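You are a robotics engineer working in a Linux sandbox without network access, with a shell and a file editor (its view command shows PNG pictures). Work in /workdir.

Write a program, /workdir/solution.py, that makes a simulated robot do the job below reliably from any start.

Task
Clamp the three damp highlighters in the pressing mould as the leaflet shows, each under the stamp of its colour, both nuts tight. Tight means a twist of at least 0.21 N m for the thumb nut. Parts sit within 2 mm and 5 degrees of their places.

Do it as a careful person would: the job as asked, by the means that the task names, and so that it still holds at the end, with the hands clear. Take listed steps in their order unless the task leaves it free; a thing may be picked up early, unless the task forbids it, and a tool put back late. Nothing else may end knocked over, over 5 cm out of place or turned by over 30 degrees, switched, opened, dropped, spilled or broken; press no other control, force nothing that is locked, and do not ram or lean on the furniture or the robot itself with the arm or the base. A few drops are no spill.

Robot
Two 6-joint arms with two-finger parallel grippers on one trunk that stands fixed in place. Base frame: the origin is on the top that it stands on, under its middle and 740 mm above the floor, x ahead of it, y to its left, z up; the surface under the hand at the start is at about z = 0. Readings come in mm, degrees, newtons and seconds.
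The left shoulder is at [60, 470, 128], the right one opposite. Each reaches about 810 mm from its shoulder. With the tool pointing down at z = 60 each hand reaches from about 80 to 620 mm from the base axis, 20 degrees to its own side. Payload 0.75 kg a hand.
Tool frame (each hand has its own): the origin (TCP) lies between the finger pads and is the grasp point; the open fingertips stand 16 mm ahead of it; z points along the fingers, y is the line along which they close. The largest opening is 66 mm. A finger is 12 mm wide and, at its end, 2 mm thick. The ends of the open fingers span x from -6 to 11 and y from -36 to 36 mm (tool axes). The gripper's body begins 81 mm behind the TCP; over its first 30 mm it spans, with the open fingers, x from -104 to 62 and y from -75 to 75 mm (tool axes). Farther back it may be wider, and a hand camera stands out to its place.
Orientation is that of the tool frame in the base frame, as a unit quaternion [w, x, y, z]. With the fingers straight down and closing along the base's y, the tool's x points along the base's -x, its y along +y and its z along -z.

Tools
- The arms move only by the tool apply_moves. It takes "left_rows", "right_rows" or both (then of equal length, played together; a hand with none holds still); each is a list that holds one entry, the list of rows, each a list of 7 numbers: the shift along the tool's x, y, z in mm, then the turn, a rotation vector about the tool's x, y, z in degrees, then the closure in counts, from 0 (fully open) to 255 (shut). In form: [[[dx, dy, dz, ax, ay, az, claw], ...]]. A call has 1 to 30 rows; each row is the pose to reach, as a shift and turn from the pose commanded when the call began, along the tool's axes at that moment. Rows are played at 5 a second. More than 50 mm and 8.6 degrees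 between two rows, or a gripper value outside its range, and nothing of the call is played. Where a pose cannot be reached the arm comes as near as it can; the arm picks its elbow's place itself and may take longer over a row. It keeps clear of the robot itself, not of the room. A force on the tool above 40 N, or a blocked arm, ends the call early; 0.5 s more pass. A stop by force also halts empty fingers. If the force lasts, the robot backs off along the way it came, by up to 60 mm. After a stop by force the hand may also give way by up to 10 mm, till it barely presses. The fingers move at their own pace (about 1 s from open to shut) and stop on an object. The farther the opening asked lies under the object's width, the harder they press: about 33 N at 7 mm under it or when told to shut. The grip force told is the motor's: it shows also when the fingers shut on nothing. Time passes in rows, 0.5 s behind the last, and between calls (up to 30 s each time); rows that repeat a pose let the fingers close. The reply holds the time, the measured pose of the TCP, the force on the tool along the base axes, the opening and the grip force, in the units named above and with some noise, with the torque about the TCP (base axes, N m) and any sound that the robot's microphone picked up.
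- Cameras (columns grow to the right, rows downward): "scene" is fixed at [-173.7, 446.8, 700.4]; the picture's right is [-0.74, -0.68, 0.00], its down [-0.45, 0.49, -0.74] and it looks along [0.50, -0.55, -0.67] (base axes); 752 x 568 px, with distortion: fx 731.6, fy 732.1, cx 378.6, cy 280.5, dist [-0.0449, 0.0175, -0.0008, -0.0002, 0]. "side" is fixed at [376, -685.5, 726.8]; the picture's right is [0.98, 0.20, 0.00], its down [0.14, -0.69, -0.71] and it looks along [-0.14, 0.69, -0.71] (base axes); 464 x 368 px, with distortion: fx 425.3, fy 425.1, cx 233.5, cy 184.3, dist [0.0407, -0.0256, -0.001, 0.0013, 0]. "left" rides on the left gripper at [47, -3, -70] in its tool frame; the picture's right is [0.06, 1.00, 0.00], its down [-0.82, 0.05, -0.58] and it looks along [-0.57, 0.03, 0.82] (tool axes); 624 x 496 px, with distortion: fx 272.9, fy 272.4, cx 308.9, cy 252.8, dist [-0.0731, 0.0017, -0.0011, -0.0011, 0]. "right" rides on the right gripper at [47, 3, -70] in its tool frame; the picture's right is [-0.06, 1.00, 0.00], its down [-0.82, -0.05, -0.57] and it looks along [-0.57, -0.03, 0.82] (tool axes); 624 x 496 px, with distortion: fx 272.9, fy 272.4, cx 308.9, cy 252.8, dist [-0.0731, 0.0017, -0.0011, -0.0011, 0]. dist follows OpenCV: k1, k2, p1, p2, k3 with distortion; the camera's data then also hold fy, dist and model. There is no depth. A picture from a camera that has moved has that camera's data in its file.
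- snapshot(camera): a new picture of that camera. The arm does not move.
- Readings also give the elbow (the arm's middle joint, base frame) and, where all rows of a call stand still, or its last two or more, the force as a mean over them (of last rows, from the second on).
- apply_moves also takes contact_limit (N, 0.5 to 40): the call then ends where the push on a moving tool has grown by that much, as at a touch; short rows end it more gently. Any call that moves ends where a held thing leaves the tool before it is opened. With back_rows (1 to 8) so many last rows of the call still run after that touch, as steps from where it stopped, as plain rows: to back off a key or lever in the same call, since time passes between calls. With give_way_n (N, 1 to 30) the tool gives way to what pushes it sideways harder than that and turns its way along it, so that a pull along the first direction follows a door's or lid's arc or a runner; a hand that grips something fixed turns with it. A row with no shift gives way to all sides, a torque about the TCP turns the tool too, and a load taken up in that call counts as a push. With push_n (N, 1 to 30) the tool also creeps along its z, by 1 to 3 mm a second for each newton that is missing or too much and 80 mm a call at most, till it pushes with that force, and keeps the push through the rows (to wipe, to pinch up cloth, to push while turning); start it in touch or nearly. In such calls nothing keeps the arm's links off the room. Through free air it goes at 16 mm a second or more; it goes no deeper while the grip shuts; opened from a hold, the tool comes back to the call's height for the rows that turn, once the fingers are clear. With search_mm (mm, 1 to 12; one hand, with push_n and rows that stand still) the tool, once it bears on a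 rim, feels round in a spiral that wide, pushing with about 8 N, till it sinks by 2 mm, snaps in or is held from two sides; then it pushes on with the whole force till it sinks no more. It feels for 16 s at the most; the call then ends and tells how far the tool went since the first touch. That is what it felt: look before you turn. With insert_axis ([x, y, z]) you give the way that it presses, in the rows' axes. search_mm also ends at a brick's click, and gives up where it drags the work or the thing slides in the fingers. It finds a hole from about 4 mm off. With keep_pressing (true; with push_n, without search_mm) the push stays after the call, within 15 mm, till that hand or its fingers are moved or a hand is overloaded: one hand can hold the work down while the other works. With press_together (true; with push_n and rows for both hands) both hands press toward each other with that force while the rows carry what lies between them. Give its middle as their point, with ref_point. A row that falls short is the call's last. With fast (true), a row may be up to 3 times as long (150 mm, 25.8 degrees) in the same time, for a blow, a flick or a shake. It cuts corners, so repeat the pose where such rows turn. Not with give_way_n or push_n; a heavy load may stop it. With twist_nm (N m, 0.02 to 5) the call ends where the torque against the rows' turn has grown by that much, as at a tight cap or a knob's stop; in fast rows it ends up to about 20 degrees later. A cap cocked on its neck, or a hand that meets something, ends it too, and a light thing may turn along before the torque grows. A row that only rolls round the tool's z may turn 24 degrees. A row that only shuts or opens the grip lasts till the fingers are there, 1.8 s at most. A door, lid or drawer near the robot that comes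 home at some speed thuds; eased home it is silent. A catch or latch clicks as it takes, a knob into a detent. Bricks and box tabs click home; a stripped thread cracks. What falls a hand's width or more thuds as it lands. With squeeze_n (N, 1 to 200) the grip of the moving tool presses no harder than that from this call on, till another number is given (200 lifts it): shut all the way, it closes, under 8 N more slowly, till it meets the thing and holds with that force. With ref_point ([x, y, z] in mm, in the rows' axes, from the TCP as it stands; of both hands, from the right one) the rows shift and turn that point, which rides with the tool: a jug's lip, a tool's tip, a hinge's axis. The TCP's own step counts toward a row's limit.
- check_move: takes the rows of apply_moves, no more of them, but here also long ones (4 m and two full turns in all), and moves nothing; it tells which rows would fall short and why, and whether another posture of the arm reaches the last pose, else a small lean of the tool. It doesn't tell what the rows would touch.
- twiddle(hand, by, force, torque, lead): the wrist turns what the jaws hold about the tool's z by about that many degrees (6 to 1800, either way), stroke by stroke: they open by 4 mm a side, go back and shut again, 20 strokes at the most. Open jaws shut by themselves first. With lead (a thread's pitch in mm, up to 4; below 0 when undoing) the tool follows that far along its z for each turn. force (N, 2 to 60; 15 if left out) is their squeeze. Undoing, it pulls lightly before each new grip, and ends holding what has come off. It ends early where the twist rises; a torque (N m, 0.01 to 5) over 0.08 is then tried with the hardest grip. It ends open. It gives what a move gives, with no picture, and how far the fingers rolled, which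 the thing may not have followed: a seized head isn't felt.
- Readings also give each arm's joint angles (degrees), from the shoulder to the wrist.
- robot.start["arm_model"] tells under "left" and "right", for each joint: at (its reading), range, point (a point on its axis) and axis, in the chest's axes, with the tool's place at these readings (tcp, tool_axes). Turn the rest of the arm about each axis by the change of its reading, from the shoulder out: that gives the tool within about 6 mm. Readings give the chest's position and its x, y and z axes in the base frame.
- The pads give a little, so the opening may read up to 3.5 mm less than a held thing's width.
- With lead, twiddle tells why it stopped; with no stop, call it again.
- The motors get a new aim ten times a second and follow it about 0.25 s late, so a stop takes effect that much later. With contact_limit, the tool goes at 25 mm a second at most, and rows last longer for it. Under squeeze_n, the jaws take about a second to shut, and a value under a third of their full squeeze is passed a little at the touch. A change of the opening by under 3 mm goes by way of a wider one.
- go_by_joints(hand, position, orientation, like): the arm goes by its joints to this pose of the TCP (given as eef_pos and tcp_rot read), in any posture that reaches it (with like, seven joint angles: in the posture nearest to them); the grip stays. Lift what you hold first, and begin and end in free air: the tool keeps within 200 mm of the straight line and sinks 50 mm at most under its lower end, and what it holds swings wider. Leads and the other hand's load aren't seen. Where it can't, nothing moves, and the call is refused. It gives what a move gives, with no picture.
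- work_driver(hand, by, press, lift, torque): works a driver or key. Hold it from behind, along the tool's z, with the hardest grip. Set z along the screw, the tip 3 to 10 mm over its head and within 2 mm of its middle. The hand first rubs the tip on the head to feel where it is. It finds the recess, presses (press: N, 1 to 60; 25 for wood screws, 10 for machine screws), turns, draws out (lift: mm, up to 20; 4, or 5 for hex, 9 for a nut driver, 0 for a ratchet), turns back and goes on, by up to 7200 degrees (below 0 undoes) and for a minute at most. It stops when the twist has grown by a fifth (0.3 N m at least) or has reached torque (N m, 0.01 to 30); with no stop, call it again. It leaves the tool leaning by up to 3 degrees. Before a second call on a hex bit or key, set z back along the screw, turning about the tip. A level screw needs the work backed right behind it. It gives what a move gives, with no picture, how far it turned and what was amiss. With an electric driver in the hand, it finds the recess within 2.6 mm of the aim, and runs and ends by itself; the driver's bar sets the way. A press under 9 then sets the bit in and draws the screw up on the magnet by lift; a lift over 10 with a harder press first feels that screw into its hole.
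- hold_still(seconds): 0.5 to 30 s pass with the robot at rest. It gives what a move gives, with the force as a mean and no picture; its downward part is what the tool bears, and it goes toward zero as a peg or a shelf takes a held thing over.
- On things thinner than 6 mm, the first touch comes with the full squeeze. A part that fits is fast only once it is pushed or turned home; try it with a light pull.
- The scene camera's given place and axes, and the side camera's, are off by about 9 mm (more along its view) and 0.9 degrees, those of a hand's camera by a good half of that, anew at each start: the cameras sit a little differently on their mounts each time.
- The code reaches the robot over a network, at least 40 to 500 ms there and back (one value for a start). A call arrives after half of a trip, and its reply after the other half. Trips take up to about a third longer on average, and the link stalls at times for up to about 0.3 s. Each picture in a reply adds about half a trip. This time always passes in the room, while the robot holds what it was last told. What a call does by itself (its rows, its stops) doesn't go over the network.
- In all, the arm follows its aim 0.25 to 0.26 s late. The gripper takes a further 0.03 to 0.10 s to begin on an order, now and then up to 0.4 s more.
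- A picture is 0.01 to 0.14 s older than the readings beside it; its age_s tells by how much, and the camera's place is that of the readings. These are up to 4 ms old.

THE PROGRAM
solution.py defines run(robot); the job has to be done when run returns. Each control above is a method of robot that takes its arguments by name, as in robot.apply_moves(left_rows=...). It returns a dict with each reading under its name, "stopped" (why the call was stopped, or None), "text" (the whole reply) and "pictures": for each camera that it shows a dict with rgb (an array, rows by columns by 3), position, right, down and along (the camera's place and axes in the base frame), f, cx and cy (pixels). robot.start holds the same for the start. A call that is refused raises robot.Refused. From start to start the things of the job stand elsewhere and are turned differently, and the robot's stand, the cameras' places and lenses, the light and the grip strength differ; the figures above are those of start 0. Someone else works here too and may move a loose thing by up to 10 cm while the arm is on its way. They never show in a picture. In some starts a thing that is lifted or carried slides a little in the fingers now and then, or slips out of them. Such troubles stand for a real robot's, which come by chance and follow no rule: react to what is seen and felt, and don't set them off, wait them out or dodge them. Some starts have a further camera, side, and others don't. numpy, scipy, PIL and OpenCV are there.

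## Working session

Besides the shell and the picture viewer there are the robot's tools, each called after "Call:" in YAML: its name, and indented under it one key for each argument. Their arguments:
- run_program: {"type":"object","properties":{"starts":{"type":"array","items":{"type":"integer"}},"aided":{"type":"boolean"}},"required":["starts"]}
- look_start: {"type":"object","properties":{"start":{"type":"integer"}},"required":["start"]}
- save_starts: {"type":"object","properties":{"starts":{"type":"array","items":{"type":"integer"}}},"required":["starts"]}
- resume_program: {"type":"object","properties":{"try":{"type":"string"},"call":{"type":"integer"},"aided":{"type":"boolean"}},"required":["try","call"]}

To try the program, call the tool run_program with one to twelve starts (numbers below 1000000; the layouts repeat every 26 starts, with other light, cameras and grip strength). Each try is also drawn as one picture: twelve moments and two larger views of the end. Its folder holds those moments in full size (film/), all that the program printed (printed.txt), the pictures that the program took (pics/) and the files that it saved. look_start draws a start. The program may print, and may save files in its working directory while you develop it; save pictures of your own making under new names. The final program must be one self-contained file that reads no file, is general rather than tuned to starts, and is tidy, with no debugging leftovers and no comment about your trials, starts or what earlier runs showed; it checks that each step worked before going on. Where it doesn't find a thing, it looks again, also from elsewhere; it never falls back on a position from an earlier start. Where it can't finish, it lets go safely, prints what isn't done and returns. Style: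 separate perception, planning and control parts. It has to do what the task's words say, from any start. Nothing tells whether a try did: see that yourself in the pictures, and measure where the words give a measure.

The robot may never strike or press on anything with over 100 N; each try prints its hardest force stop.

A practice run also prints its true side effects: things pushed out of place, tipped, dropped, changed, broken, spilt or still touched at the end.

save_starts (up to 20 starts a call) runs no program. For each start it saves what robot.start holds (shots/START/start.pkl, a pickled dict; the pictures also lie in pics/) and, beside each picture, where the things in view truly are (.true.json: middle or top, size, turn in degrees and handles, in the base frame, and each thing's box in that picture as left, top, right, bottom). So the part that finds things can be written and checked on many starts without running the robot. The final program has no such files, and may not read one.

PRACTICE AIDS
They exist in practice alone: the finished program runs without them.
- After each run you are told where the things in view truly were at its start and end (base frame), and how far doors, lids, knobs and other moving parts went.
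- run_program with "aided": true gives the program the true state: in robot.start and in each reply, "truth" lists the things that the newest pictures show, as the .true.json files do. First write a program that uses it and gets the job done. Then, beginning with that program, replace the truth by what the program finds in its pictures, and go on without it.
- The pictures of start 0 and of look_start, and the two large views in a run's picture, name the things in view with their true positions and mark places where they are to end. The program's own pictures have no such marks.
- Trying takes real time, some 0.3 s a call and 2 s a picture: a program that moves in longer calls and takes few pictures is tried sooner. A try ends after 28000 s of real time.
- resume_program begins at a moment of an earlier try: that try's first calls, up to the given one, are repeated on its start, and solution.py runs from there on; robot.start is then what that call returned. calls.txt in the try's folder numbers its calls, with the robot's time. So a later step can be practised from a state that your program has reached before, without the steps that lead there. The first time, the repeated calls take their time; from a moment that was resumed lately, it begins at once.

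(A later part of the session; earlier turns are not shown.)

```bash
cd /workdir; cat src/g_skills.py src/h_job.py
```

```text
# --------------------------------------------------------------------------------------
# Control: the skills of a hand
# --------------------------------------------------------------------------------------

AIMS = ((0, 0), (0, 0), (0.7, 0), (-0.7, 0), (0, 0.7), (0, -0.7))   # round where a hole is expected


class Hand(Arm):
    """Each skill checks its result, and raises Setback where that is amiss."""

    def __init__(self, link, eye, planner):
        super().__init__(link, eye, planner)
        self.scene = planner.scene

    def look(self):
        picture = self.picture()
        self.scene.register(picture)
        return picture

    def holds(self, step):
        return abs(self.opening() + 1 - step.handling.width) < 4

    def rise(self, height):
        """Goes straight up, as far as the arm reaches."""
        tool = self.tool()
        for step in np.linspace(height, 0, 8):
            if self.planner.spare_reach(self.hand, shifted(tool, z=step)) > 6:
                break
        goals = [shifted(tool, z=step)]
        if step < height:
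            goals.append(self.planner.within_reach(self.hand, shifted(tool, z=height)))
        self.move(goals, 10)

    def grasp_pose(self, step, grip):
        """Where the tool takes the part as it now lies, with the fingertips off the ground."""
        part, opening = step.part, step.handling.opening
        frame = self.planner.best_turn(self.hand, part.pose, grip, step, opening, 35, 0.5)[1]
        if frame is None:
            raise Setback("the " + part.name + " lies out of this hand's reach")
        opening = self.planner.opening_for(step, frame @ grip)
        part.pose, points = frame, transform(frame @ grip, gripper_points(opening))
        lift = np.clip((self.scene.surface(points, part) + 1.2 - points[:, 2]).max(), 0, 2.5)
        return shifted(frame @ grip, z=lift)

    def approach(self, step, grip):
        """Comes to just over the part, making sure on the way where it lies."""
        scene, part = self.scene, step.part
        over = part.shape.height - step.handling.tip_height
        self.set_opening(step.handling.opening)
        self.travel(self.planner.within_reach(
            self.hand, shifted(self.grasp_pose(step, grip), z=over + 65)))
        pictures, expected = [self.look()], part.pose
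        if scene.relocate(part, pictures) < 0.75:
            if not scene.find_near(part, pictures, expected) or distance(part.pose, expected) > 25:
                raise Setback("the " + part.name + " is not where it was")
        self.travel(shifted(self.grasp_pose(step, grip), z=over + 14))
        pictures.append(self.look())
        if min(scene.relocate(part, pictures), scene.backing(part, pictures[1:])) < 0.6:
            part.pose = None
            raise Setback("the " + part.name + " has moved")

    def take(self, step, grip):
        """Takes up the part that the hand has approached."""
        part, goal = step.part, self.grasp_pose(step, grip)
        over = part.shape.height - step.handling.tip_height
        opening = self.planner.opening_for(step, part.pose @ grip)
        if opening < step.handling.opening:
            self.set_opening(opening)
        self.move([shifted(goal, z=over + 5)], 5)
        self.settle(shifted(goal, z=over + 5), FINGERTIP, 1.8, 3.0)
        self.move([shifted(goal, z=2)], 4, 0)
        if self.settle(goal, FINGERTIP, 0.9, 0.9, 0.1)[1] < 2.5:
            self.set_opening(0, step.handling.squeeze)
        if not self.holds(step):
            part.pose = None
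            raise Setback("the " + part.name + " was missed")
        part.pose, part.holder, part.seated = inverse(self.tool()) @ part.pose, self.hand, False
        part.pose[1, 3], self.held = 0.0, part   # the pads have centred it
        self.rise(14)
        self.watch(step)

    def see_held(self, step):
        """Checks that the part is still held, and sees how it sits between the pads."""
        if not self.holds(step):
            raise Setback("the " + step.part.name + " has slipped out")
        handling = step.handling
        return self.scene.relocate_held(step.part, self.look(), handling.firm, handling.swing)

    def watch(self, step):
        if self.see_held(step) < 0.45:
            raise Setback("the " + step.part.name + " has shifted in the fingers")

    def over(self, step, frame, rise):
        """The equal of a frame that the held part is best brought to."""
        best = self.planner.best_turn(self.hand, frame, inverse(step.part.pose), step,
                                      step.handling.width + 8, rise)[1]
        if best is None:
            raise Setback("the " + step.part.name + " cannot be put there as it is held")
        return best

    def let_go(self, step):
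        """Opens, rises clear and looks at the part where it has come to lie."""
        part = step.part
        if self.held:
            part.pose, part.holder, self.held = self.tool() @ part.pose, None, None
        self.set_opening(step.handling.width + 9)
        self.rise(part.shape.height - step.handling.tip_height + 25)
        return self.look()

    def touch_down(self):
        """Lowers the hand till what it holds meets something."""
        goal = self.tool()
        for _ in range(int((goal[2, 3] - FINGERTIP[2]) / 5)):
            goal = shifted(goal, z=-5)
            if not self.move([goal], 3, 0) or difference(self.tool(), goal)[2] > 4:
                break
        self.relax()

    def set_down(self, step, spot):
        part = step.part
        frame = self.over(step, spot, 15)
        self.travel(shifted(frame @ inverse(part.pose), z=14))
        self.see_held(step)
        self.move([shifted(frame @ inverse(part.pose), z=4)], 5)
        self.settle(shifted(frame @ inverse(part.pose), z=0.3), part.pose[:3, 3], 3.0, 1.2, 0)
        if self.scene.relocate(part, [self.let_go(step)]) < 0.6:
            part.pose = None
            raise Setback("the " + part.name + " does not lie where it was put")

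    def seat_pose(self, step, frame, height):
        """The tool's pose for the held part at a height over its frame in the mould."""
        return shifted(self.scene.mould.pose @ frame @ inverse(step.part.pose), z=height)

    def held_offsets(self, step):
        self.watch(step)
        return step.offsets(inverse(self.scene.mould.pose) @ self.tool() @ step.part.pose)

    def enter(self, step, frame):
        """Brings the held part a little way on to its studs or into its well."""
        for aim in AIMS:
            aimed = shifted(frame, *aim)
            self.move([self.seat_pose(step, aimed, step.entry + 7)], 5)
            self.watch(step)
            point = step.part.pose[:3, 3]
            if step.entry < 4:
                return
            self.settle(self.seat_pose(step, aimed, step.entry + 3.5), point, 0.5, 1.5)
            self.nudge(self.seat_pose(step, aimed, step.entry - 4.5), point, True)
            if self.held_offsets(step)[1] < step.entry - 1.8:
                return
        raise Setback("the " + step.part.name + " does not go in")

    def insert(self, step):
        """Brings the held part to its seat; a pan is let go just over its shallow pocket."""
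        part, mould = step.part, self.scene.mould
        frame = inverse(mould.pose) @ self.over(step, mould.pose @ step.seat, step.entry + 14)
        self.travel(self.seat_pose(step, frame, step.entry + 14))
        self.watch(step)
        self.enter(step, frame)
        point = part.pose[:3, 3]
        for height in np.linspace(step.entry - 4.5, 8, 1 + int(step.entry / 14))[1:]:
            goal = self.seat_pose(step, frame, height)
            self.move([goal], 3, 0)
            if self.settle(goal, point, 1.2, 2.5, 0)[1] > 4:
                raise Setback("the " + part.name + " sticks on its way down")
        goal = self.seat_pose(step, frame, step.entry + 1.0 if step.entry < 4 else 0.5)
        if self.settle(goal, point, 0.45 * step.tolerance, 1.3, 0.1)[1] > 3:
            raise Setback("the " + part.name + " does not go all the way down")


ROLL_LIMIT = 150.0
NUT_FLATS = 28.3      # the opening with the pads on two flats; any less, and the nut is sliding out
NUT_OPENING = 38.5
LIGHT_SQUEEZE = 12
SNUG = 0.13           # N m
TIGHT = 0.31          # N m as read: the 0.21 asked for, the wrist's friction and a margin
TIGHT_ENOUGH = 0.27   # N m as read, where the pads slip before TIGHT is reached


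class NutHand(Hand):
    """Turns the thumb nuts on their studs by rolling the wrist."""

    def nut_pose(self, nut):
        """The tool's pose round a nut, with the wrist rolled as it is."""
        heading = yaw_of(self.tool() @ pose(turn=DOWN))
        return level_pose(*nut.pose[:3, 3], heading) @ grip_of(NUT_GRIP, 0)

    def release_nut(self):
        if self.opening() < NUT_OPENING - 3:
            self.relax()
            self.set_opening(NUT_OPENING)

    def gauge_nut(self, nut):
        """Lets go of a nut and sees how high its underside stands in the mould."""
        def on_stud(level):
            return self.scene.mould.pose @ pose((STUDS[int(x > 0)], 0, level))

        self.release_nut()
        x, _, expected = self.scene.in_mould(nut)[:3, 3]
        pictures = [self.look()]
        guesses = [(on_stud(expected + z), (0.3, 0.3, 2, 0.1, 0.1, 0.1)) for z in (0, 3, -3)]
        seen = self.scene.best_fit(nut, pictures, guesses, 3) > 0.5
        height = self.scene.in_mould(nut)[2, 3] if seen else expected
        nut.pose = on_stud(height)
        if not seen:
            raise Setback("the " + nut.name + " is not seen on its stud")
        return height

    def come_to_nut(self, nut):
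        heading = self.planner.bearing(self.hand, nut.pose[:3, 3])
        self.set_opening(NUT_OPENING)
        self.travel(level_pose(*nut.pose[:3, 3], heading) @ pose((0, 0, 30)) @ grip_of(NUT_GRIP, 0))
        self.gauge_nut(nut)
        self.settle(shifted(self.nut_pose(nut), z=22), FINGERTIP * UP, 2.0, 4.0)
        self.move([shifted(self.nut_pose(nut), z=2)], 6)

    def leave_nut(self):
        self.release_nut()
        self.rise(40)

    def regrip(self, nut, squeeze, roll=-ROLL_LIMIT):
        """Opens, rolls the wrist back and takes hold of the nut again."""
        self.release_nut()
        self.roll(roll - self.wrist_roll(), 24)
        goal = self.nut_pose(nut)
        self.move([goal])
        beside, over = self.settle(goal, FINGERTIP * UP, 0.7, 1.3)
        if beside < 2.0 and abs(over) < 2.6:
            self.set_opening(0, squeeze)
        if abs(self.opening() - NUT_FLATS - 0.5) > 2:
            raise Setback("the " + nut.name + " was missed on its stud")

    def turn_nut(self, nut, angle):
        """Rolls the wrist as far as it can; returns how far it went."""
        start = self.wrist_roll()
        if not self.roll(min(angle, ROLL_LIMIT - start), 20):
            raise Setback("the hand was stopped at the " + nut.name)
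        rolled = self.wrist_roll() - start
        nut.pose = shifted(nut.pose, z=-PITCH * rolled / 360)
        return rolled

    def twist(self):
        """The torque with which the nut resists."""
        return self.reading("moment")[2]

    def start_thread(self, nut):
        """Turns a nut that rests on its stud, bearing lightly on it."""
        self.nudge(shifted(self.tool(), z=-1.5), FINGERTIP, True)
        self.turn_nut(nut, 300)

    def run_down(self, nut, height):
        """Screws a nut down with long strokes till it is seen at this height, or meets the bar."""
        before = np.inf
        for _ in range(5):
            gap = self.gauge_nut(nut) - height
            if gap < 0.6:
                return
            if gap > before - 0.5:
                self.regrip(nut, LIGHT_SQUEEZE)
                self.start_thread(nut)
                gap -= PITCH
            for angle in np.diff(np.minimum([0, 300, 600, 900], gap / PITCH * 360)):
                if angle > 30:
                    self.regrip(nut, LIGHT_SQUEEZE)
                    self.turn_nut(nut, angle)
                    if self.twist() > SNUG:
                        return
            before = gap
        raise Setback("the " + nut.name + " does not go down its thread")

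    def stroke(self, nut, torque):
        """Turns in short steps toward a torque, till it is reached or the pads may be slipping.

        Returns how far the wrist rolled, and the highest torque that lasted for two steps."""
        angle, rolled, strained, twists, peak = 2.0, 0.0, 0.0, [0.0], 0.0
        narrowest = min(self.opening(), NUT_FLATS) - 0.6
        for _ in range(40):
            rolled += self.turn_nut(nut, angle)
            twists.append(self.twist())
            peak = max(peak, np.mean(twists[-2:]))
            strained += angle * (max(twists) > 0.2)
            if (peak >= torque or strained > 45 or self.opening() < narrowest
                    or self.wrist_roll() > ROLL_LIMIT - 3):
                break
            angle = min(2 * angle, np.clip((TIGHT - twists[-1]) / 0.012, 3, 20))
        return rolled, peak

    def screw(self, nut, torque):
        """Turns a nut till it resists with this torque; returns how far the wrist rolled."""
        total, near_misses = 0.0, 0
        for _ in range(8):
            self.regrip(nut, FULL_SQUEEZE)
            rolled, peak = self.stroke(nut, torque)
            total, near_misses = total + rolled, near_misses + (peak >= TIGHT_ENOUGH)
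            if peak >= torque or near_misses == 3:
                return total
            self.gauge_nut(nut)
        raise Setback("the " + nut.name + " does not get tight")

    def meet_bar(self, nut, back):
        """Screws a nut down till it bears on the bar, and back by an angle."""
        self.screw(nut, SNUG)
        self.regrip(nut, FULL_SQUEEZE, back / 2)
        self.turn_nut(nut, -back)


# --------------------------------------------------------------------------------------
# The job
# --------------------------------------------------------------------------------------

OVERVIEWS = {"left": [(330, 170, 250, 0), (300, 130, 170, -80), (170, 170, 250, 0)],
             "right": [(340, -260, 250, 0), (300, -110, 170, 80), (170, -250, 250, 0)]}
FURTHER_VIEWS = {"left": [(380, 60, 200, -30), (250, 250, 220, 60), (230, 100, 220, -130)],
                 "right": [(400, -330, 200, -40), (260, -330, 230, -100), (250, -140, 220, 150)]}
PARKED = {"left": (220, 330, 200, -20), "right": (220, -330, 200, 20)}
CLEAR_OF_BAR = BAR_TOP + 2.2
CLEAR_HEIGHT = 130.0   # of the tool, with the fingertips over all the work
EASING = 0.06          # by so much more a part may lie beside its seat with each new attempt
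TIME_LIMIT = 3600.0


class Job:
    def __init__(self, robot):
        self.link, self.scene = Link(robot), Scene(robot.start)
        self.planner = Planner(self.scene)
        self.hands = {name: NutHand(self.link, eye, self.planner)
                      for name, eye in self.scene.eyes.items()}
        self.steps, self.active = assembly_steps(self.scene), self.hands["right"]
        self.current, self.tight = self.steps[0], False

    def park(self, name):
        hand, goal = self.hands[name], tool_pose(*PARKED[name])
        if distance(hand.tool(), goal) > 30:
            hand.travel(goal)

    def use(self, name):
        """The hand of that name, with the other one out of its way."""
        self.park(HANDS[1 - HANDS.index(name)])
        self.active = self.hands[name]
        return self.active

    def tour(self, views):
        pictures = []
        for name, hand in self.hands.items():
            for view in views[name]:
                hand.move([tool_pose(*view)], 32.0)
                pictures.append(hand.picture())
            hand.move([tool_pose(*PARKED[name])], 32.0)
        return pictures

    def survey(self):
        scene, start = self.scene, self.link.reply
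        pictures = [Picture(scene.eyes[name], start["pictures"][name], start) for name in HANDS]
        pictures += self.tour(OVERVIEWS)
        if not scene.calibrate(pictures):
            pictures += self.tour(FURTHER_VIEWS)
            if not scene.calibrate(pictures):
                raise Failure("the mould was not found")
        scene.survey(pictures)
        if len(scene.known()) < len(scene.parts) + 2:
            self.resurvey(FURTHER_VIEWS)

    def resurvey(self, views):
        for name in HANDS:
            self.park(name)
        pictures = self.tour(views)
        for picture in pictures:
            self.scene.register(picture)
        self.scene.survey(pictures)

    def search(self, part):
        """Looks for a part round the hand that last had to do with it, then everywhere."""
        scene, hand = self.scene, self.active
        place = hand.tool()
        for turn in (0, 70, -70):
            heading = self.planner.bearing(hand.hand, place[:3, 3]) + turn
            view = tool_pose(*place[:2, 3], 165, heading) @ pose((20, 0, 0))
            hand.travel(self.planner.within_reach(hand.hand, view))
            if scene.find_near(part, [hand.look()], place):
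                return
        for views in (OVERVIEWS, FURTHER_VIEWS):
            self.resurvey(views)
            if part.pose is not None:
                return
        raise Failure("the " + part.name + " was not found")

    def free_hand(self, step):
        """Puts down what the hand still holds, and brings it up, open and empty."""
        hand, part = self.active, step.part
        if hand.held and hand.holds(step):
            spot = self.planner.resting_place(step, hand.hand)
            try:
                if spot is not None:
                    return hand.set_down(step, spot)
            except Setback as setback:
                print(setback)
        if hand.held:
            if hand.holds(step):
                hand.touch_down()
            part.pose, part.holder, hand.held = None, None, None
        hand.set_opening(step.handling.opening)
        hand.rise(max(CLEAR_HEIGHT - hand.tool()[2, 3], 0))

    def is_seated(self, step, picture, tolerance):
        scene, part = self.scene, step.part
        lying = scene.in_mould(part)
        part.pose = scene.mould.pose @ level_pose(*lying[:2, 3], step.seat[2, 3], yaw_of(lying))
        spread = (3, 3, 0.1, 0.1, 0.1, 2) if step.handling.firm else (3, 3, 2, 3, 3, 2)
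        if scene.refine(part, [picture], spread, 4) < 0.55:
            part.pose = None
            return False
        beside, over = step.offsets(scene.in_mould(part))
        return beside < tolerance and over < 1.2 * len(step.feet) and tilt_of(part.pose) < 3

    def place(self, step, tolerance):
        """One attempt: the part goes to its seat, or to a spot from where it can."""
        part, is_nut = step.part, step.handling is NUT_GRIP
        if part.pose is None:
            self.search(part)
        name, grip, spot = self.planner.next_move(step)
        hand = self.use(name)
        hand.approach(step, grip)
        beside, over = step.offsets(self.scene.in_mould(part))
        if is_nut and beside < 6 and abs(over) < 9:
            hand.come_to_nut(part)
        elif (not is_nut and beside < 3 and over < 3
              and self.is_seated(step, hand.last_picture, tolerance)):
            return True
        elif part.pose is None:
            return False
        else:
            hand.take(step, grip)
            if spot is not None:
                hand.set_down(step, spot)
                return False
            hand.insert(step)
            if not is_nut:
                return self.is_seated(step, hand.let_go(step), tolerance)
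            part.pose, part.holder, hand.held = self.scene.mould.pose @ step.seat, None, None
            hand.start_thread(part)
        hand.run_down(part, CLEAR_OF_BAR)
        hand.leave_nut()
        return True

    def check_time(self):
        if self.link.reply["time_s"] > TIME_LIMIT:
            raise Failure("the time is up")

    def install(self, step):
        self.current = step
        for attempt in range(10):
            self.check_time()
            try:
                step.part.seated = self.place(step, step.tolerance + attempt * EASING)
            except Setback as setback:
                print(setback)
                self.free_hand(step)
            if step.part.seated:
                return
        raise Failure("the " + step.part.name + " could not be seated")

    def visit(self, nut, skill, amount):
        """Uses a skill on a nut with the hand that reaches it best, anew after a setback."""
        tool = tool_pose(*nut.pose[:3, 3])
        name = max(HANDS, key=lambda hand: self.planner.spare_reach(hand, tool))
        for _ in range(4):
            self.check_time()
            try:
                self.use(name).come_to_nut(nut)
                return skill(self.active, nut, amount)
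            except Setback as setback:
                print(setback)
            finally:
                self.active.leave_nut()
        raise Failure("the " + nut.name + " could not be tightened")

    def tighten(self):
        """Tightens the nuts by turns, till one that was tight has stayed so.

        The bar rocks on an outer stamp, so the nut that meets it first goes down too far by a
        sixth of the other's gap; it is turned back by that much, and the bar ends level."""
        first, second = self.scene.nuts
        gap = max(self.scene.in_mould(first)[2, 3] - BAR_TOP, 0)
        self.visit(second, NutHand.meet_bar, min(30 + 360 * gap / 6 / PITCH, 240))
        self.visit(first, NutHand.screw, SNUG)
        for count, nut in enumerate([second, first] * 4):
            if self.visit(nut, NutHand.screw, TIGHT) < 35 and count > 1:
                break
        else:
            raise Failure("the nuts keep coming loose")
        for nut in self.scene.nuts:
            if abs(self.scene.in_mould(nut)[2, 3] - BAR_TOP) > 3:
                raise Failure("the " + nut.name + " is fast, but not down on the bar")
        self.tight = True

    def work(self):
        self.survey()
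        for step in self.steps:
            self.install(step)
        self.tighten()

    def finish(self):
        """Leaves the hands empty and clear, and tells what is not done."""
        actions = [lambda name=name: self.park(name) for name in HANDS]
        if self.active.held or self.active.tool()[2, 3] < CLEAR_HEIGHT:
            actions.insert(0, lambda: self.free_hand(self.current))
        for action in actions:
            try:
                action()
            except Setback as setback:
                print(setback)
        left = ["the " + part.name + " is not in its place"
                for part in self.scene.parts if not part.seated]
        left += [] if self.tight else ["the nuts are not tight"]
        print("Not done: " + "; ".join(left) if left else "Done: the mould is clamped.")


def run(robot):
    job = Job(robot)
    try:
        job.work()
    except Exception as trouble:   # whatever ends the work, the hands let go safely
        print("Stopped:", trouble)
    job.finish()
```

```bash
cd /workdir; ls runs | tail -30; ls runs/027_start203 | head -30; cat runs/027_start203/printed.txt | tail -20; cat dev/hooks.py; cat dev/tr.sh dev/sum.py
```

```text
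023_start207
023_start209
023_start211
023_start213
023_start215
024_start208
024_start210
024_start212
024_start214
024_start216
024_start217
024_start218
024_start219
024_start220
024_start221
024_start222
024_start223
026_start221
027_start118
027_start124
027_start128
027_start129
027_start130
027_start203
027_start204
027_start213
027_start221
027_start222
027_start224
027_start225
calls.txt
ck.pkl
film
film.png
log.pkl
pics
printed.txt
solution.py
trace.txt
stopped in row 10 (right hand): the held thing left the tool; the commanded pose is now the measured one
Stopped: the bronze pan was not found
Not done: the bronze pan is not in its place; the guide plate is not in its place; the gold stamp is not in its place; the rose stamp is not in its place; the bronze stamp is not in its place; the clamp bar is not in its place; the first nut is not in its place; the second nut is not in its place; the nuts are not tight

# ---- development hooks (not part of the final program) ----
import pickle as _pk, time as _tm, traceback as _tb
np.set_printoptions(suppress=True,precision=1,linewidth=220)
cv2.setNumThreads(1)
_D={'truth':{},'job':None,'n':0,'out':[], 'save':True}
def say(*a):
    j=_D['job']; line=f"[{_D['n']} {j.link.reply['time_s'] if j else 0:.0f}s] "+' '.join(f'{x:.2f}' if isinstance(x,(float,np.floating)) else str(x) for x in a)
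    _D['out'].append(line)
    if _D.get('echo'): print(line)
class _Spy:
    def __init__(s,robot): s.r=robot; s.start=robot.start; s.Refused=robot.Refused; s.log=[]
    def __getattr__(s,name):
        def f(**kw):
            _D['n']+=1
            j=_D['job']; now=j.link.reply.get('time_s',0) if j else 0; t0=_D.setdefault('t0',now)
            if now-t0>_D.get('tmax',1800) or len(s.log)>1600: raise RuntimeError('DEV GUARD')
            try: r=getattr(s.r,name)(**kw)
            except s.r.Refused as e:
                s.log.append((name,kw,('refused',str(e)))); say('REFUSED',name,e); raise
            c={k:v for k,v in r.items() if k!='pictures'}
            c['pictures']={k:{**p,'rgb':cv2.imencode('.png',p['rgb'])[1]} for k,p in r.get('pictures',{}).items()} if _D['save'] else {}
            s.log.append((name,kw,c))
            if r.get('truth'): _D['truth']=r['truth']
            extra=(r['text'].split('time_s')[0]+' '.join(r['text'].split('chest axes')[-1].split('\n')[1:])).strip() if name!='snapshot' else ''
            if r.get('stopped') or (extra and extra not in _D.setdefault('seen',set())) or name not in('apply_moves','snapshot'):
                say('reply',name,r.get('stopped'),'|',extra[:400]); _D.setdefault('seen',set()).add(extra)
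            return r
        return f
def _wrap(cls,name,after):
    if not hasattr(cls,name): return
    old=getattr(cls,name)
    def new(self,*a,**k):
        r=old(self,*a,**k); after(self,r,*a,**k); return r
    setattr(cls,name,new)
def _p(P): return 'None' if P is None else f"{P[:3,3]} yaw {yaw_of(P):.1f} tilt {P[:2,2]/RAD}"
def _true(t):
    nm=t.name.replace('first ','').replace('second ','')
    L=[x for x in _D['truth'] if nm in x['name'] and 'centre' in x]
    if not L or t.pose is None: return ''
    P=_D['job'].hands[t.holder].tool()@t.pose if t.holder else t.pose
    c=transform(P,(0,0,t.shape.height/2)); x=min(L,key=lambda x:np.linalg.norm(np.array(x['centre'])-c))
    return f"| est-true {c-x['centre']} ttilt {x.get('tilt')} tz {x.get('foot_top_z')}"
def _shot(t,pic,tag):
    if _D.get('draw'): _D['draw'](t,pic,tag)
def _held(t): return pose(turn=DOWN)@t.pose
def _inm(t):
    s=_D['job'].scene
    return '' if t.pose is None else f"in mould {(inverse(s.mould.pose)@t.pose)[:3,3]}"
def _tm_rel(t):
    nm=t.name.replace('first ','').replace('second ','')
    M=[x for x in _D['truth'] if 'mould base' in x['name']]; L=[x for x in _D['truth'] if nm in x['name'] and 'centre' in x]
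    if not M or not L: return ''
    x=min(L,key=lambda x:np.linalg.norm(np.array(x['centre'])-M[0]['centre'])); return f"| true rel {np.array(x['centre'])-M[0]['centre']} tilt {x.get('tilt')}"
_wrap(Scene,'find',lambda s,r,t,plan,*a,**k:say('find',t.name,a,_p(t.pose),_true(t)))
_wrap(Scene,'find_mould',lambda s,r,*a,**k:say('FIND MOULD',r,_p(s.mould.pose)))
_wrap(Scene,'relocate',lambda s,r,t,pics,*a,**k:say(' reloc',t.name,r,_p(t.pose),_true(t)))
_wrap(Scene,'relocate_held',lambda s,r,t,pic,*a,**k:say(' held',t.name,r,_p(_held(t)),'w',pic.opening,_true(t)))
_wrap(Scene,'calibrate',lambda s,r,*a:say('calib',r,_p(s.mould.pose)))
_wrap(Planner,'next_move',lambda s,r,step,*a,**k:say('choose',step.part.name,r[0],'lean',round(tilt_of(r[1]@pose(turn=DOWN))),'spot',None if r[2] is None else r[2][:2,3]))
_wrap(Hand,'held_offsets',lambda s,r,step:say(' PROBE',step.part.name,'beside',r[0],'over entry',r[1]-step.entry,'F',s.reading('contact_force')))
_wrap(NutHand,'turn_nut',lambda s,r,nut,angle:(_D.setdefault('tw',[]).append(f"{r:.0f}:{s.twist():.2f}/{s.opening():.1f}"),abs(angle)>25 and say(' turn',_D['tw'].pop(),_inm(nut),'F',s.reading('contact_force'))))
_wrap(NutHand,'stroke',lambda s,r,nut,torque:say(' STROKE',nut.name,torque,'rolled',r[0],'peak',r[1],'grip',s.reading('grip_force'),'F',s.reading('contact_force'),' '.join(_D.pop('tw',[])[-14:])))
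_wrap(Job,'is_seated',lambda s,r,step,*a,**k:say(' SEATED',step.part.name,r,None if step.part.pose is None else (np.round(step.offsets(inverse(s.scene.mould.pose)@step.part.pose),2).tolist(),_inm(step.part),round(tilt_of(step.part.pose),1)),_tm_rel(step.part)))
_wrap(Arm,'follow',lambda s,r,goals,*a,**k:_D.get('moves') and say('   move',s.hand,len(goals),goals[-1][:3,3],'err',difference(s.tool(),goals[-1]),'F',s.link.reply[s.hand+'_contact_force']))
_wrap(Arm,'nudge',lambda s,r,goal,point,sinking,*a,**k:_D.get('moves') and say('   nudge',s.hand,sinking,'err',transform(s.tool(),point)-transform(goal,point),difference(s.tool(),goal)[3:],'F',s.link.reply[s.hand+'_contact_force']))
_wrap(Arm,'settle',lambda s,r,goal,point,tol,band,*a,**k:(r[0]>tol or abs(r[1])>band) and say('  UNSETTLED',np.array(r),tol,band))
_wrap(NutHand,'gauge_nut',lambda s,r,nut:say(' GAUGE',_inm(nut),_true(nut),[(x.get('yaw'),x['foot_top_z'][0]) for x in _D['truth'] if ('nut' in x['name'] or 'bar' in x['name'] or 'mould base' in x['name']) and 'centre' in x]))
_osb=Setback.__init__
def _nsb(self,*a): _osb(self,*a); say('SETBACK',*a)
Setback.__init__=_nsb
_ow=Job.work
def _nw(self):
    try: _ow(self)
    except Exception: say(_tb.format_exc()); raise
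Job.work=_nw
_oi=Job.__init__
def _ni(self,robot): _oi(self,robot); _D['job']=self
Job.__init__=_ni
def _state(j):
    s=j.scene
    return dict(n=_D['n'],active=j.active.hand,start=_D['start'],seated=[t.name for t in s.parts if t.seated],things={t.name:t.pose for t in [s.board,s.mould,s.leaflet]+s.parts},ped=[p.pose for p in s.pedestals],cov=s.estimate.covariance,
        eyes={h:(e.error.values,e.mount.pose,e.grey) for h,e in s.eyes.items()},arms={h:(a.command,a.side,a.friction.extra_play,a.claw) for h,a in j.hands.items()})
def _restore(j,d):
    s=j.scene
    for t in [s.board,s.mould,s.leaflet]+s.parts: t.pose=d['things'][t.name]; t.seated=t.name in d.get('seated',())
    s.pedestals=[Thing('pedestal',pedestal_shape(),p) for p in d['ped']]; s.estimate.covariance=d['cov']
    for h,e in s.eyes.items(): e.error.values,e.mount.pose,e.grey=d['eyes'][h]
    for h,a in j.hands.items():
        c,a.side,l,a.claw=d['arms'][h]
        if isinstance(l,dict): a.command,a.friction.extra_play,a.guessed=c-(l[1]+l[-1])/2,(l[1]-l[-1])/2,False
        else: a.command,a.friction.extra_play,a.guessed=c,l,False
    j.active=j.hands[d.get('active','right')]
_oin=Job.install
def _nin(self,step,*a,**k):
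    _D.setdefault('ck',{}).setdefault(self.steps.index(step),_pk.loads(_pk.dumps(_state(self)))); say('=== STEP',self.steps.index(step),step.part.name,'cpu',_tm.process_time())
    return _oin(self,step,*a,**k)
Job.install=_nin
_ot=Job.tighten
def _nt(self,*a,**k):
    _D.setdefault('ck',{}).setdefault(10,_pk.loads(_pk.dumps(_state(self)))); say('=== STEP 10 tighten cpu',_tm.process_time())
    return _ot(self,*a,**k)
Job.tighten=_nt
def resumed(robot,path,k):
    d=_pk.load(open(path,'rb'))[k]; now=robot.start; robot.start=d['start']; _D['start']=d['start']; _D['n']=d['n']
    j=Job(robot); _restore(j,d); j.link.reply=now if 'left_eef_pos' in now else j.link.call('hold_still',seconds=0.5); return j
_run=run
def run(robot):
    spy=_Spy(robot); t0=_tm.process_time(); _D['moves']=True
    _D['start']={**robot.start,'pictures':{h:p for h,p in robot.start['pictures'].items() if h in HANDS}}
    try: _run(spy)
    except Exception: say(_tb.format_exc()); print(_tb.format_exc()[-400:])
    finally:
        say('cpu',_tm.process_time()-t0)
        if _D['save']:
            open('trace.txt','w').write('\n'.join(_D['out'])+'\n'); _pk.dump((robot.start,spy.log),open('log.pkl','wb')); _pk.dump(_D.get('ck'),open('ck.pkl','wb'))
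#!/bin/bash
# tr.sh run from to [grep-pattern] : compact trace
awk -v a=$2 -v b=$3 '{n=substr($1,2)+0} n>=a && n<=b' /workdir/runs/$1/trace.txt | grep -E "${4:-.}" | sed -E 's/ +/ /g; s/^\[([0-9]+) [0-9]+s\]/\1/; s/\[ /[/g; s/ \]/]/g; s/np.float64//g; s/est-true/e-t/; s/guide |clamp |first |second //' | cut -c1-${W:-150}
import pickle,sys,numpy as np,re,glob
for d in sorted(glob.glob(f'/workdir/runs/{sys.argv[1]}_start*')):
    st,log=pickle.load(open(d+'/log.pkl','rb')); F=[]
    for n,(name,kw,r) in enumerate(log,1):
        if isinstance(r,dict) and 'right_contact_force' in r:
            F.append((max(np.linalg.norm(r[h+'_contact_force']) for h in('left','right')),n))
    tr=open(d+'/trace.txt').read().split('\n')
    ev=[re.sub(r' +',' ',re.sub(r'^\[(\d+) \d+s\]',r'\1',l))[:70] for l in tr if re.search('SETBACK|UNSETT|SEATED.*False|FIND MOULD|REFUSED',l)]
    print(d[-3:],'F',[(round(f),n) for f,n in sorted(F)[-3:]],' | '.join(ev))
```

View /workdir/runs/027_start203/film.png

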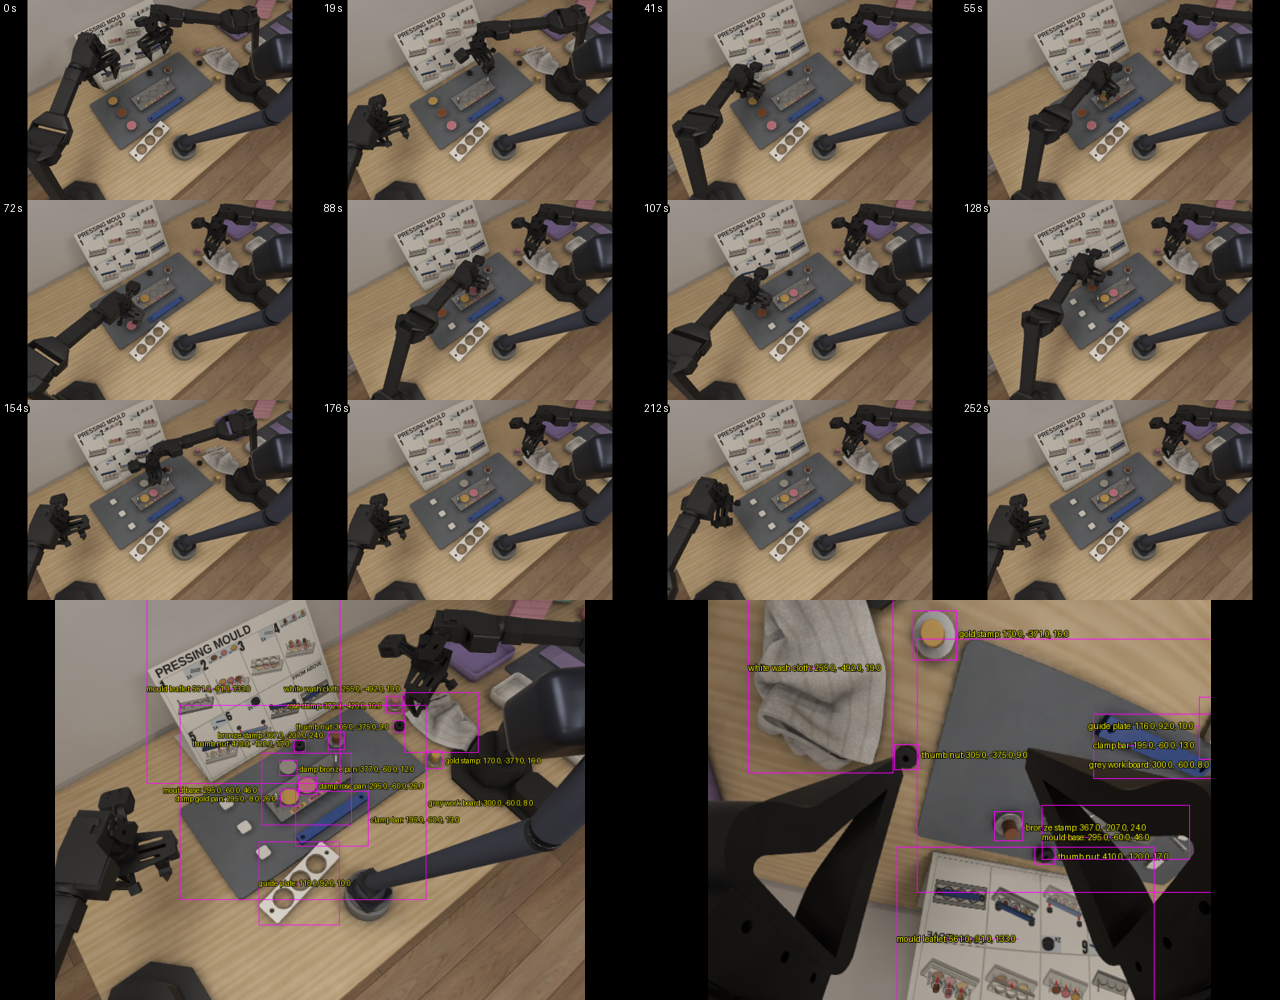

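```bash
cd /workdir; W=200 dev/tr.sh 027_start203 80 135; ls runs/027_start203/pics | tail -50 | tr '\n' ' '; ls runs/027_start203/film
```

```text
80 move left 3 [387.4 -2.8 32.] err [-0.6 -1.1 -0.2 0.1 -0.1 -0.2] F [0.6, -1.1, 1.0]
81 nudge left True err [0. -0.3 0.4] [0.5 -0.2 -0.2] F [-2.7, 4.4, -0.7]
83 move left 4 [388.1 -3.1 58.2] err [0.9 -0.6 0.2 -0.2 -0.2 0.1] F [0.5, 0.2, -2.9]
84 reloc bronze pan 1.00 [387.5 -2.1 7.5] yaw -60.4 tilt [0.2 -0.1] | e-t [-2.5 -2.1 -0.5] ttilt 0 tz [8.0, 16.0]
84 choose bronze pan right lean 8 spot None
85 move left 20 [220. 330. 200.] err [0.4 -1.9 -0.5 0.2 0. -0.3] F [3.1, -3.4, 0.7]
87 move right 17 [388. -1.8 98.1] err [-0.1 0.2 4.1 0.2 -0.1 0.1] F [1.2, 1.2, 1.2]
88 reloc bronze pan 1.00 [387.9 -1. 6.9] yaw 44.6 tilt [0.3 0.2] | e-t [-2. -1. -1.1] ttilt 0 tz [8.0, 16.0]
89 move right 3 [388.4 -0.5 46.8] err [0.1 0.1 1.3 0.3 -0. 0.1] F [1.5, 1.0, 1.5]
90 reloc bronze pan 1.00 [388.2 -1.1 7.3] yaw 44.6 tilt [0.5 0.3] | e-t [-1.8 -1.1 -0.7] ttilt 0 tz [8.0, 16.0]
91 move right 3 [388.8 -0.6 37.9] err [-0. -0.2 0. 0.1 -0.1 0.2] F [-0.7, -1.1, 1.1]
92 move right 3 [388.8 -0.6 29.7] err [0.4 0.3 2.1 0.3 -0.3 0.1] F [0.5, 2.1, 1.9]
93 nudge right True err [0. -0.4 -1.3] [-0.1 0.1 0.1] F [-4.2, -5.9, -0.5]
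94 nudge right True err [-0.2 0. -0.7] [0.1 0.1 -0.3] F [0.1, 0.6, -2.2]
96 move right 2 [389.6 0.7 44.8] err [0.3 0.2 -0.9 0.2 -0.1 -0.2] F [0.5, 0.0, -3.5]
97 held bronze pan 1.00 [-5.7 -0. -22.6] yaw 0.3 tilt [8.7 0.4] w 42.60 | e-t [-1.9 -1.5 -1.3] ttilt 0 tz [21.0, 30.0]
98 reply apply_moves stopped in row 10 (right hand): the held thing left the tool; the commanded pose is now the measured one | stopped in row 10 (right hand): the held thing left the tool; the comman
98 move right 12 [292.5 -111.6 61.6] err [31.4 37.5 14.8 0.6 -0.3 -9.9] F [-2.7, -4.4, 0.0]
98 SETBACK stopped in row 10 (right hand): the held thing left the tool; the commanded pose is now the measured one
100 move right 7 [325.5 -73.3 130.] err [3.7 2.1 -5.2 -1. 0.3 -0.6] F [-0.6, -1.2, -3.3]
101 move right 6 [318.1 -87.7 165.] err [2.7 2.3 -4.4 -0.8 0.2 -0.4] F [-3.2, -5.3, -2.1]
102 find bronze pan (False,) None 
102 find bronze pan (True,) None 
102 find bronze pan (True,) None 
102 find bronze pan (True,) None 
102 find bronze pan (True,) None 
103 move right 14 [341. -87.3 165.] err [-0.5 -0.1 -0.7 -0.2 -0. -0.2] F [-4.8, -4.0, -2.5]
104 find bronze pan (False,) None 
104 find bronze pan (True,) None 
104 find bronze pan (True,) None 
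104 find bronze pan (True,) None 
104 find bronze pan (True,) None 
105 move right 25 [309.8 -66.3 165.] err [1. 1.9 -0.9 0.2 0.1 0.1] F [-1.7, -3.5, 0.3]
106 find bronze pan (False,) None 
106 find bronze pan (True,) None 
106 find bronze pan (True,) None 
106 find bronze pan (True,) None 
106 find bronze pan (True,) None 
107 move right 14 [220. -330. 200.] err [1.2 0.2 -1.2 0.2 -0.1 0.] F [2.1, 3.4, 1.7]
108 move left 8 [330. 170. 250.] err [-0.4 -2.1 -3.6 0.4 0.4 -0.3] F [-3.8, 3.7, -3.0]
110 move left 13 [300. 130. 170.] err [-0.7 -1.5 -3.6 0.6 0.5 -0.] F [0.5, -1.0, 1.6]
112 move left 16 [170. 170. 250.] err [0.5 -1.6 -3.9 0.6 0.1 -0.2] F [2.3, -3.4, 1.8]
114 move left 8 [220. 330. 200.] err [-0.8 -1. -2.7 0.3 0.2 0.] F [0.8, -2.9, 2.2]
115 move right 6 [340. -260. 250.] err [0.4 -0.8 -2.4 -0.3 0.3 0.1] F [-3.7, -2.3, -1.9]
117 move right 10 [300. -110. 170.] err [-0.8 -1. -0.9 -0.2 0. -0.4] F [-2.7, -4.8, -1.0]
119 move right 15 [170. -250. 250.] err [0. 0.6 0.2 -0.1 0.1 0.2] F [1.6, 4.2, 2.7]
121 move right 7 [220. -330. 200.] err [1.3 -0.7 0.2 0.1 0.1 -0.2] F [2.5, 3.4, 2.5]
121 find bronze pan () None 
122 move left 12 [380. 60. 200.] err [0.8 -1.2 -0.9 0.1 0.2 -0.] F [-5.3, 6.2, -3.9]
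124 move left 15 [250. 250. 220.] err [0.6 -1.4 -0.9 0.2 0.1 -0.5] F [2.2, -3.4, 0.8]
127 move left 29 [230. 100. 220.] err [0.2 -0.5 -2.5 0.5 0.1 -0.4] F [-0.8, 3.4, -2.4]
129 move left 15 [220. 330. 200.] err [0.3 -1. -1.1 -0. -0.1 -0.2] F [2.8, -1.9, 0.4]
130 move right 7 [400. -330. 200.] err [-1.1 0.1 -1.4 0. 0. 0.2] F [-4.4, -2.0, -2.3]
132 move right 12 [260. -330. 230.] err [1.2 -0.2 0.5 0.4 -0.2 -0.2] F [4.1, 1.9, 0.5]
135 move right 37 [250. -140. 220.] err [-0.1 -0.3 -0.1 -0.1 0. -0.2] F [-1.2, -4.3, -3.0]
069_left.json 069_left.png 081_left.json 081_left.png 085_left.json 085_left.png 087_left.json 087_left.png 095_left.json 095_left.png 098_left.json 098_left.png 103_left.json 103_left.png 109_right.json 109_right.png 111_right.json 111_right.png 119_right.json 119_right.png 125_right.json 125_right.png 128_right.json 128_right.png 130_right.json 130_right.png 134_left.json 134_left.png 136_left.json 136_left.png 139_left.json 139_left.png 142_right.json 142_right.png 144_right.json 144_right.png 147_right.json 147_right.png 150_left.json 150_left.png 153_left.json 153_left.png 156_left.json 156_left.png 160_right.json 160_right.png 162_right.json 162_right.png 166_right.json 166_right.png 00_0s.png
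01_19s.png
02_41s.png
03_55s.png
04_72s.png
05_88s.png
06_107s.png
07_128s.png
08_154s.png
09_176s.png
10_212s.png
11_252s.png
```

```bash
cd /workdir; for d in runs/*/; do if [ -f $d/trace.txt ]; then awk -v d=$(basename $d) '/=== STEP/{s=$0} /SETBACK.*(left the tool|slipped)/{p=1; sub(/.*STEP/,"",s); sub(/cpu.*/,"",s); printf "%s %s %s\n", d, $1, s; next} p&&/ find /&&!/None/{gsub(/ +/," "); print "      ", substr($0,1,170); p=0}' $d/trace.txt; fi; done; nproc
```

```text
020_start119 [243  6 bronze stamp 
       [247 388s] find bronze stamp (True,) [ 347.5 -113.5 27.8] yaw -0.0 tilt [ 0. -1.] | est-true [ 2.5 -0.7 -1.2] ttilt 0 tz [29.0, 61.0]
021_start125 [236  7 clamp bar 
       [240 366s] find clamp bar (False,) [210.8 -61.1 9.5] yaw 88.7 tilt [-0.4 0.6] | est-true [-3.2 -1. 1.5] ttilt 0 tz [8.0, 18.0]
022_start130 [137  4 gold stamp 
       [141 218s] find gold stamp (False,) [368.2 3. 7.3] yaw 0.1 tilt [-0.8 1.1] | est-true [ 5. 0.3 -0.7] ttilt 0 tz [8.0, 40.0]
022_start138 [49  1 rose pan 
       [53 97s] find rose pan (False,) [205.5 -7.7 8.6] yaw 0.0 tilt [ 0.5 -0.1] | est-true [-1.5 1.3 0.6] ttilt 0 tz [8.0, 16.0]
022_start147 [147  3 guide plate 
       [151 239s] find guide plate (False,) [436.9 -60.6 8.4] yaw 89.6 tilt [-1. 0.1] | est-true [1.8 1.4 0.4] ttilt 0 tz [8.0, 20.0]
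027_start130 [28  0 gold pan 
       [32 58s] find gold pan (True,) [295.5 43.4 21.8] yaw 0.0 tilt [ 3.7 -1.8] | est-true [ 3.8 0.3 -1.2] ttilt 4 tz [21.0, 33.0]
027_start203 [98  2 bronze pan 
027_start213 [26  0 gold pan 
       [30 60s] find gold pan (True,) [305.6 45.1 23.7] yaw -0.0 tilt [-5.2 -1. ] | est-true [ 3.2 2. -0.3] ttilt 6 tz [21.0, 34.0]
2
```

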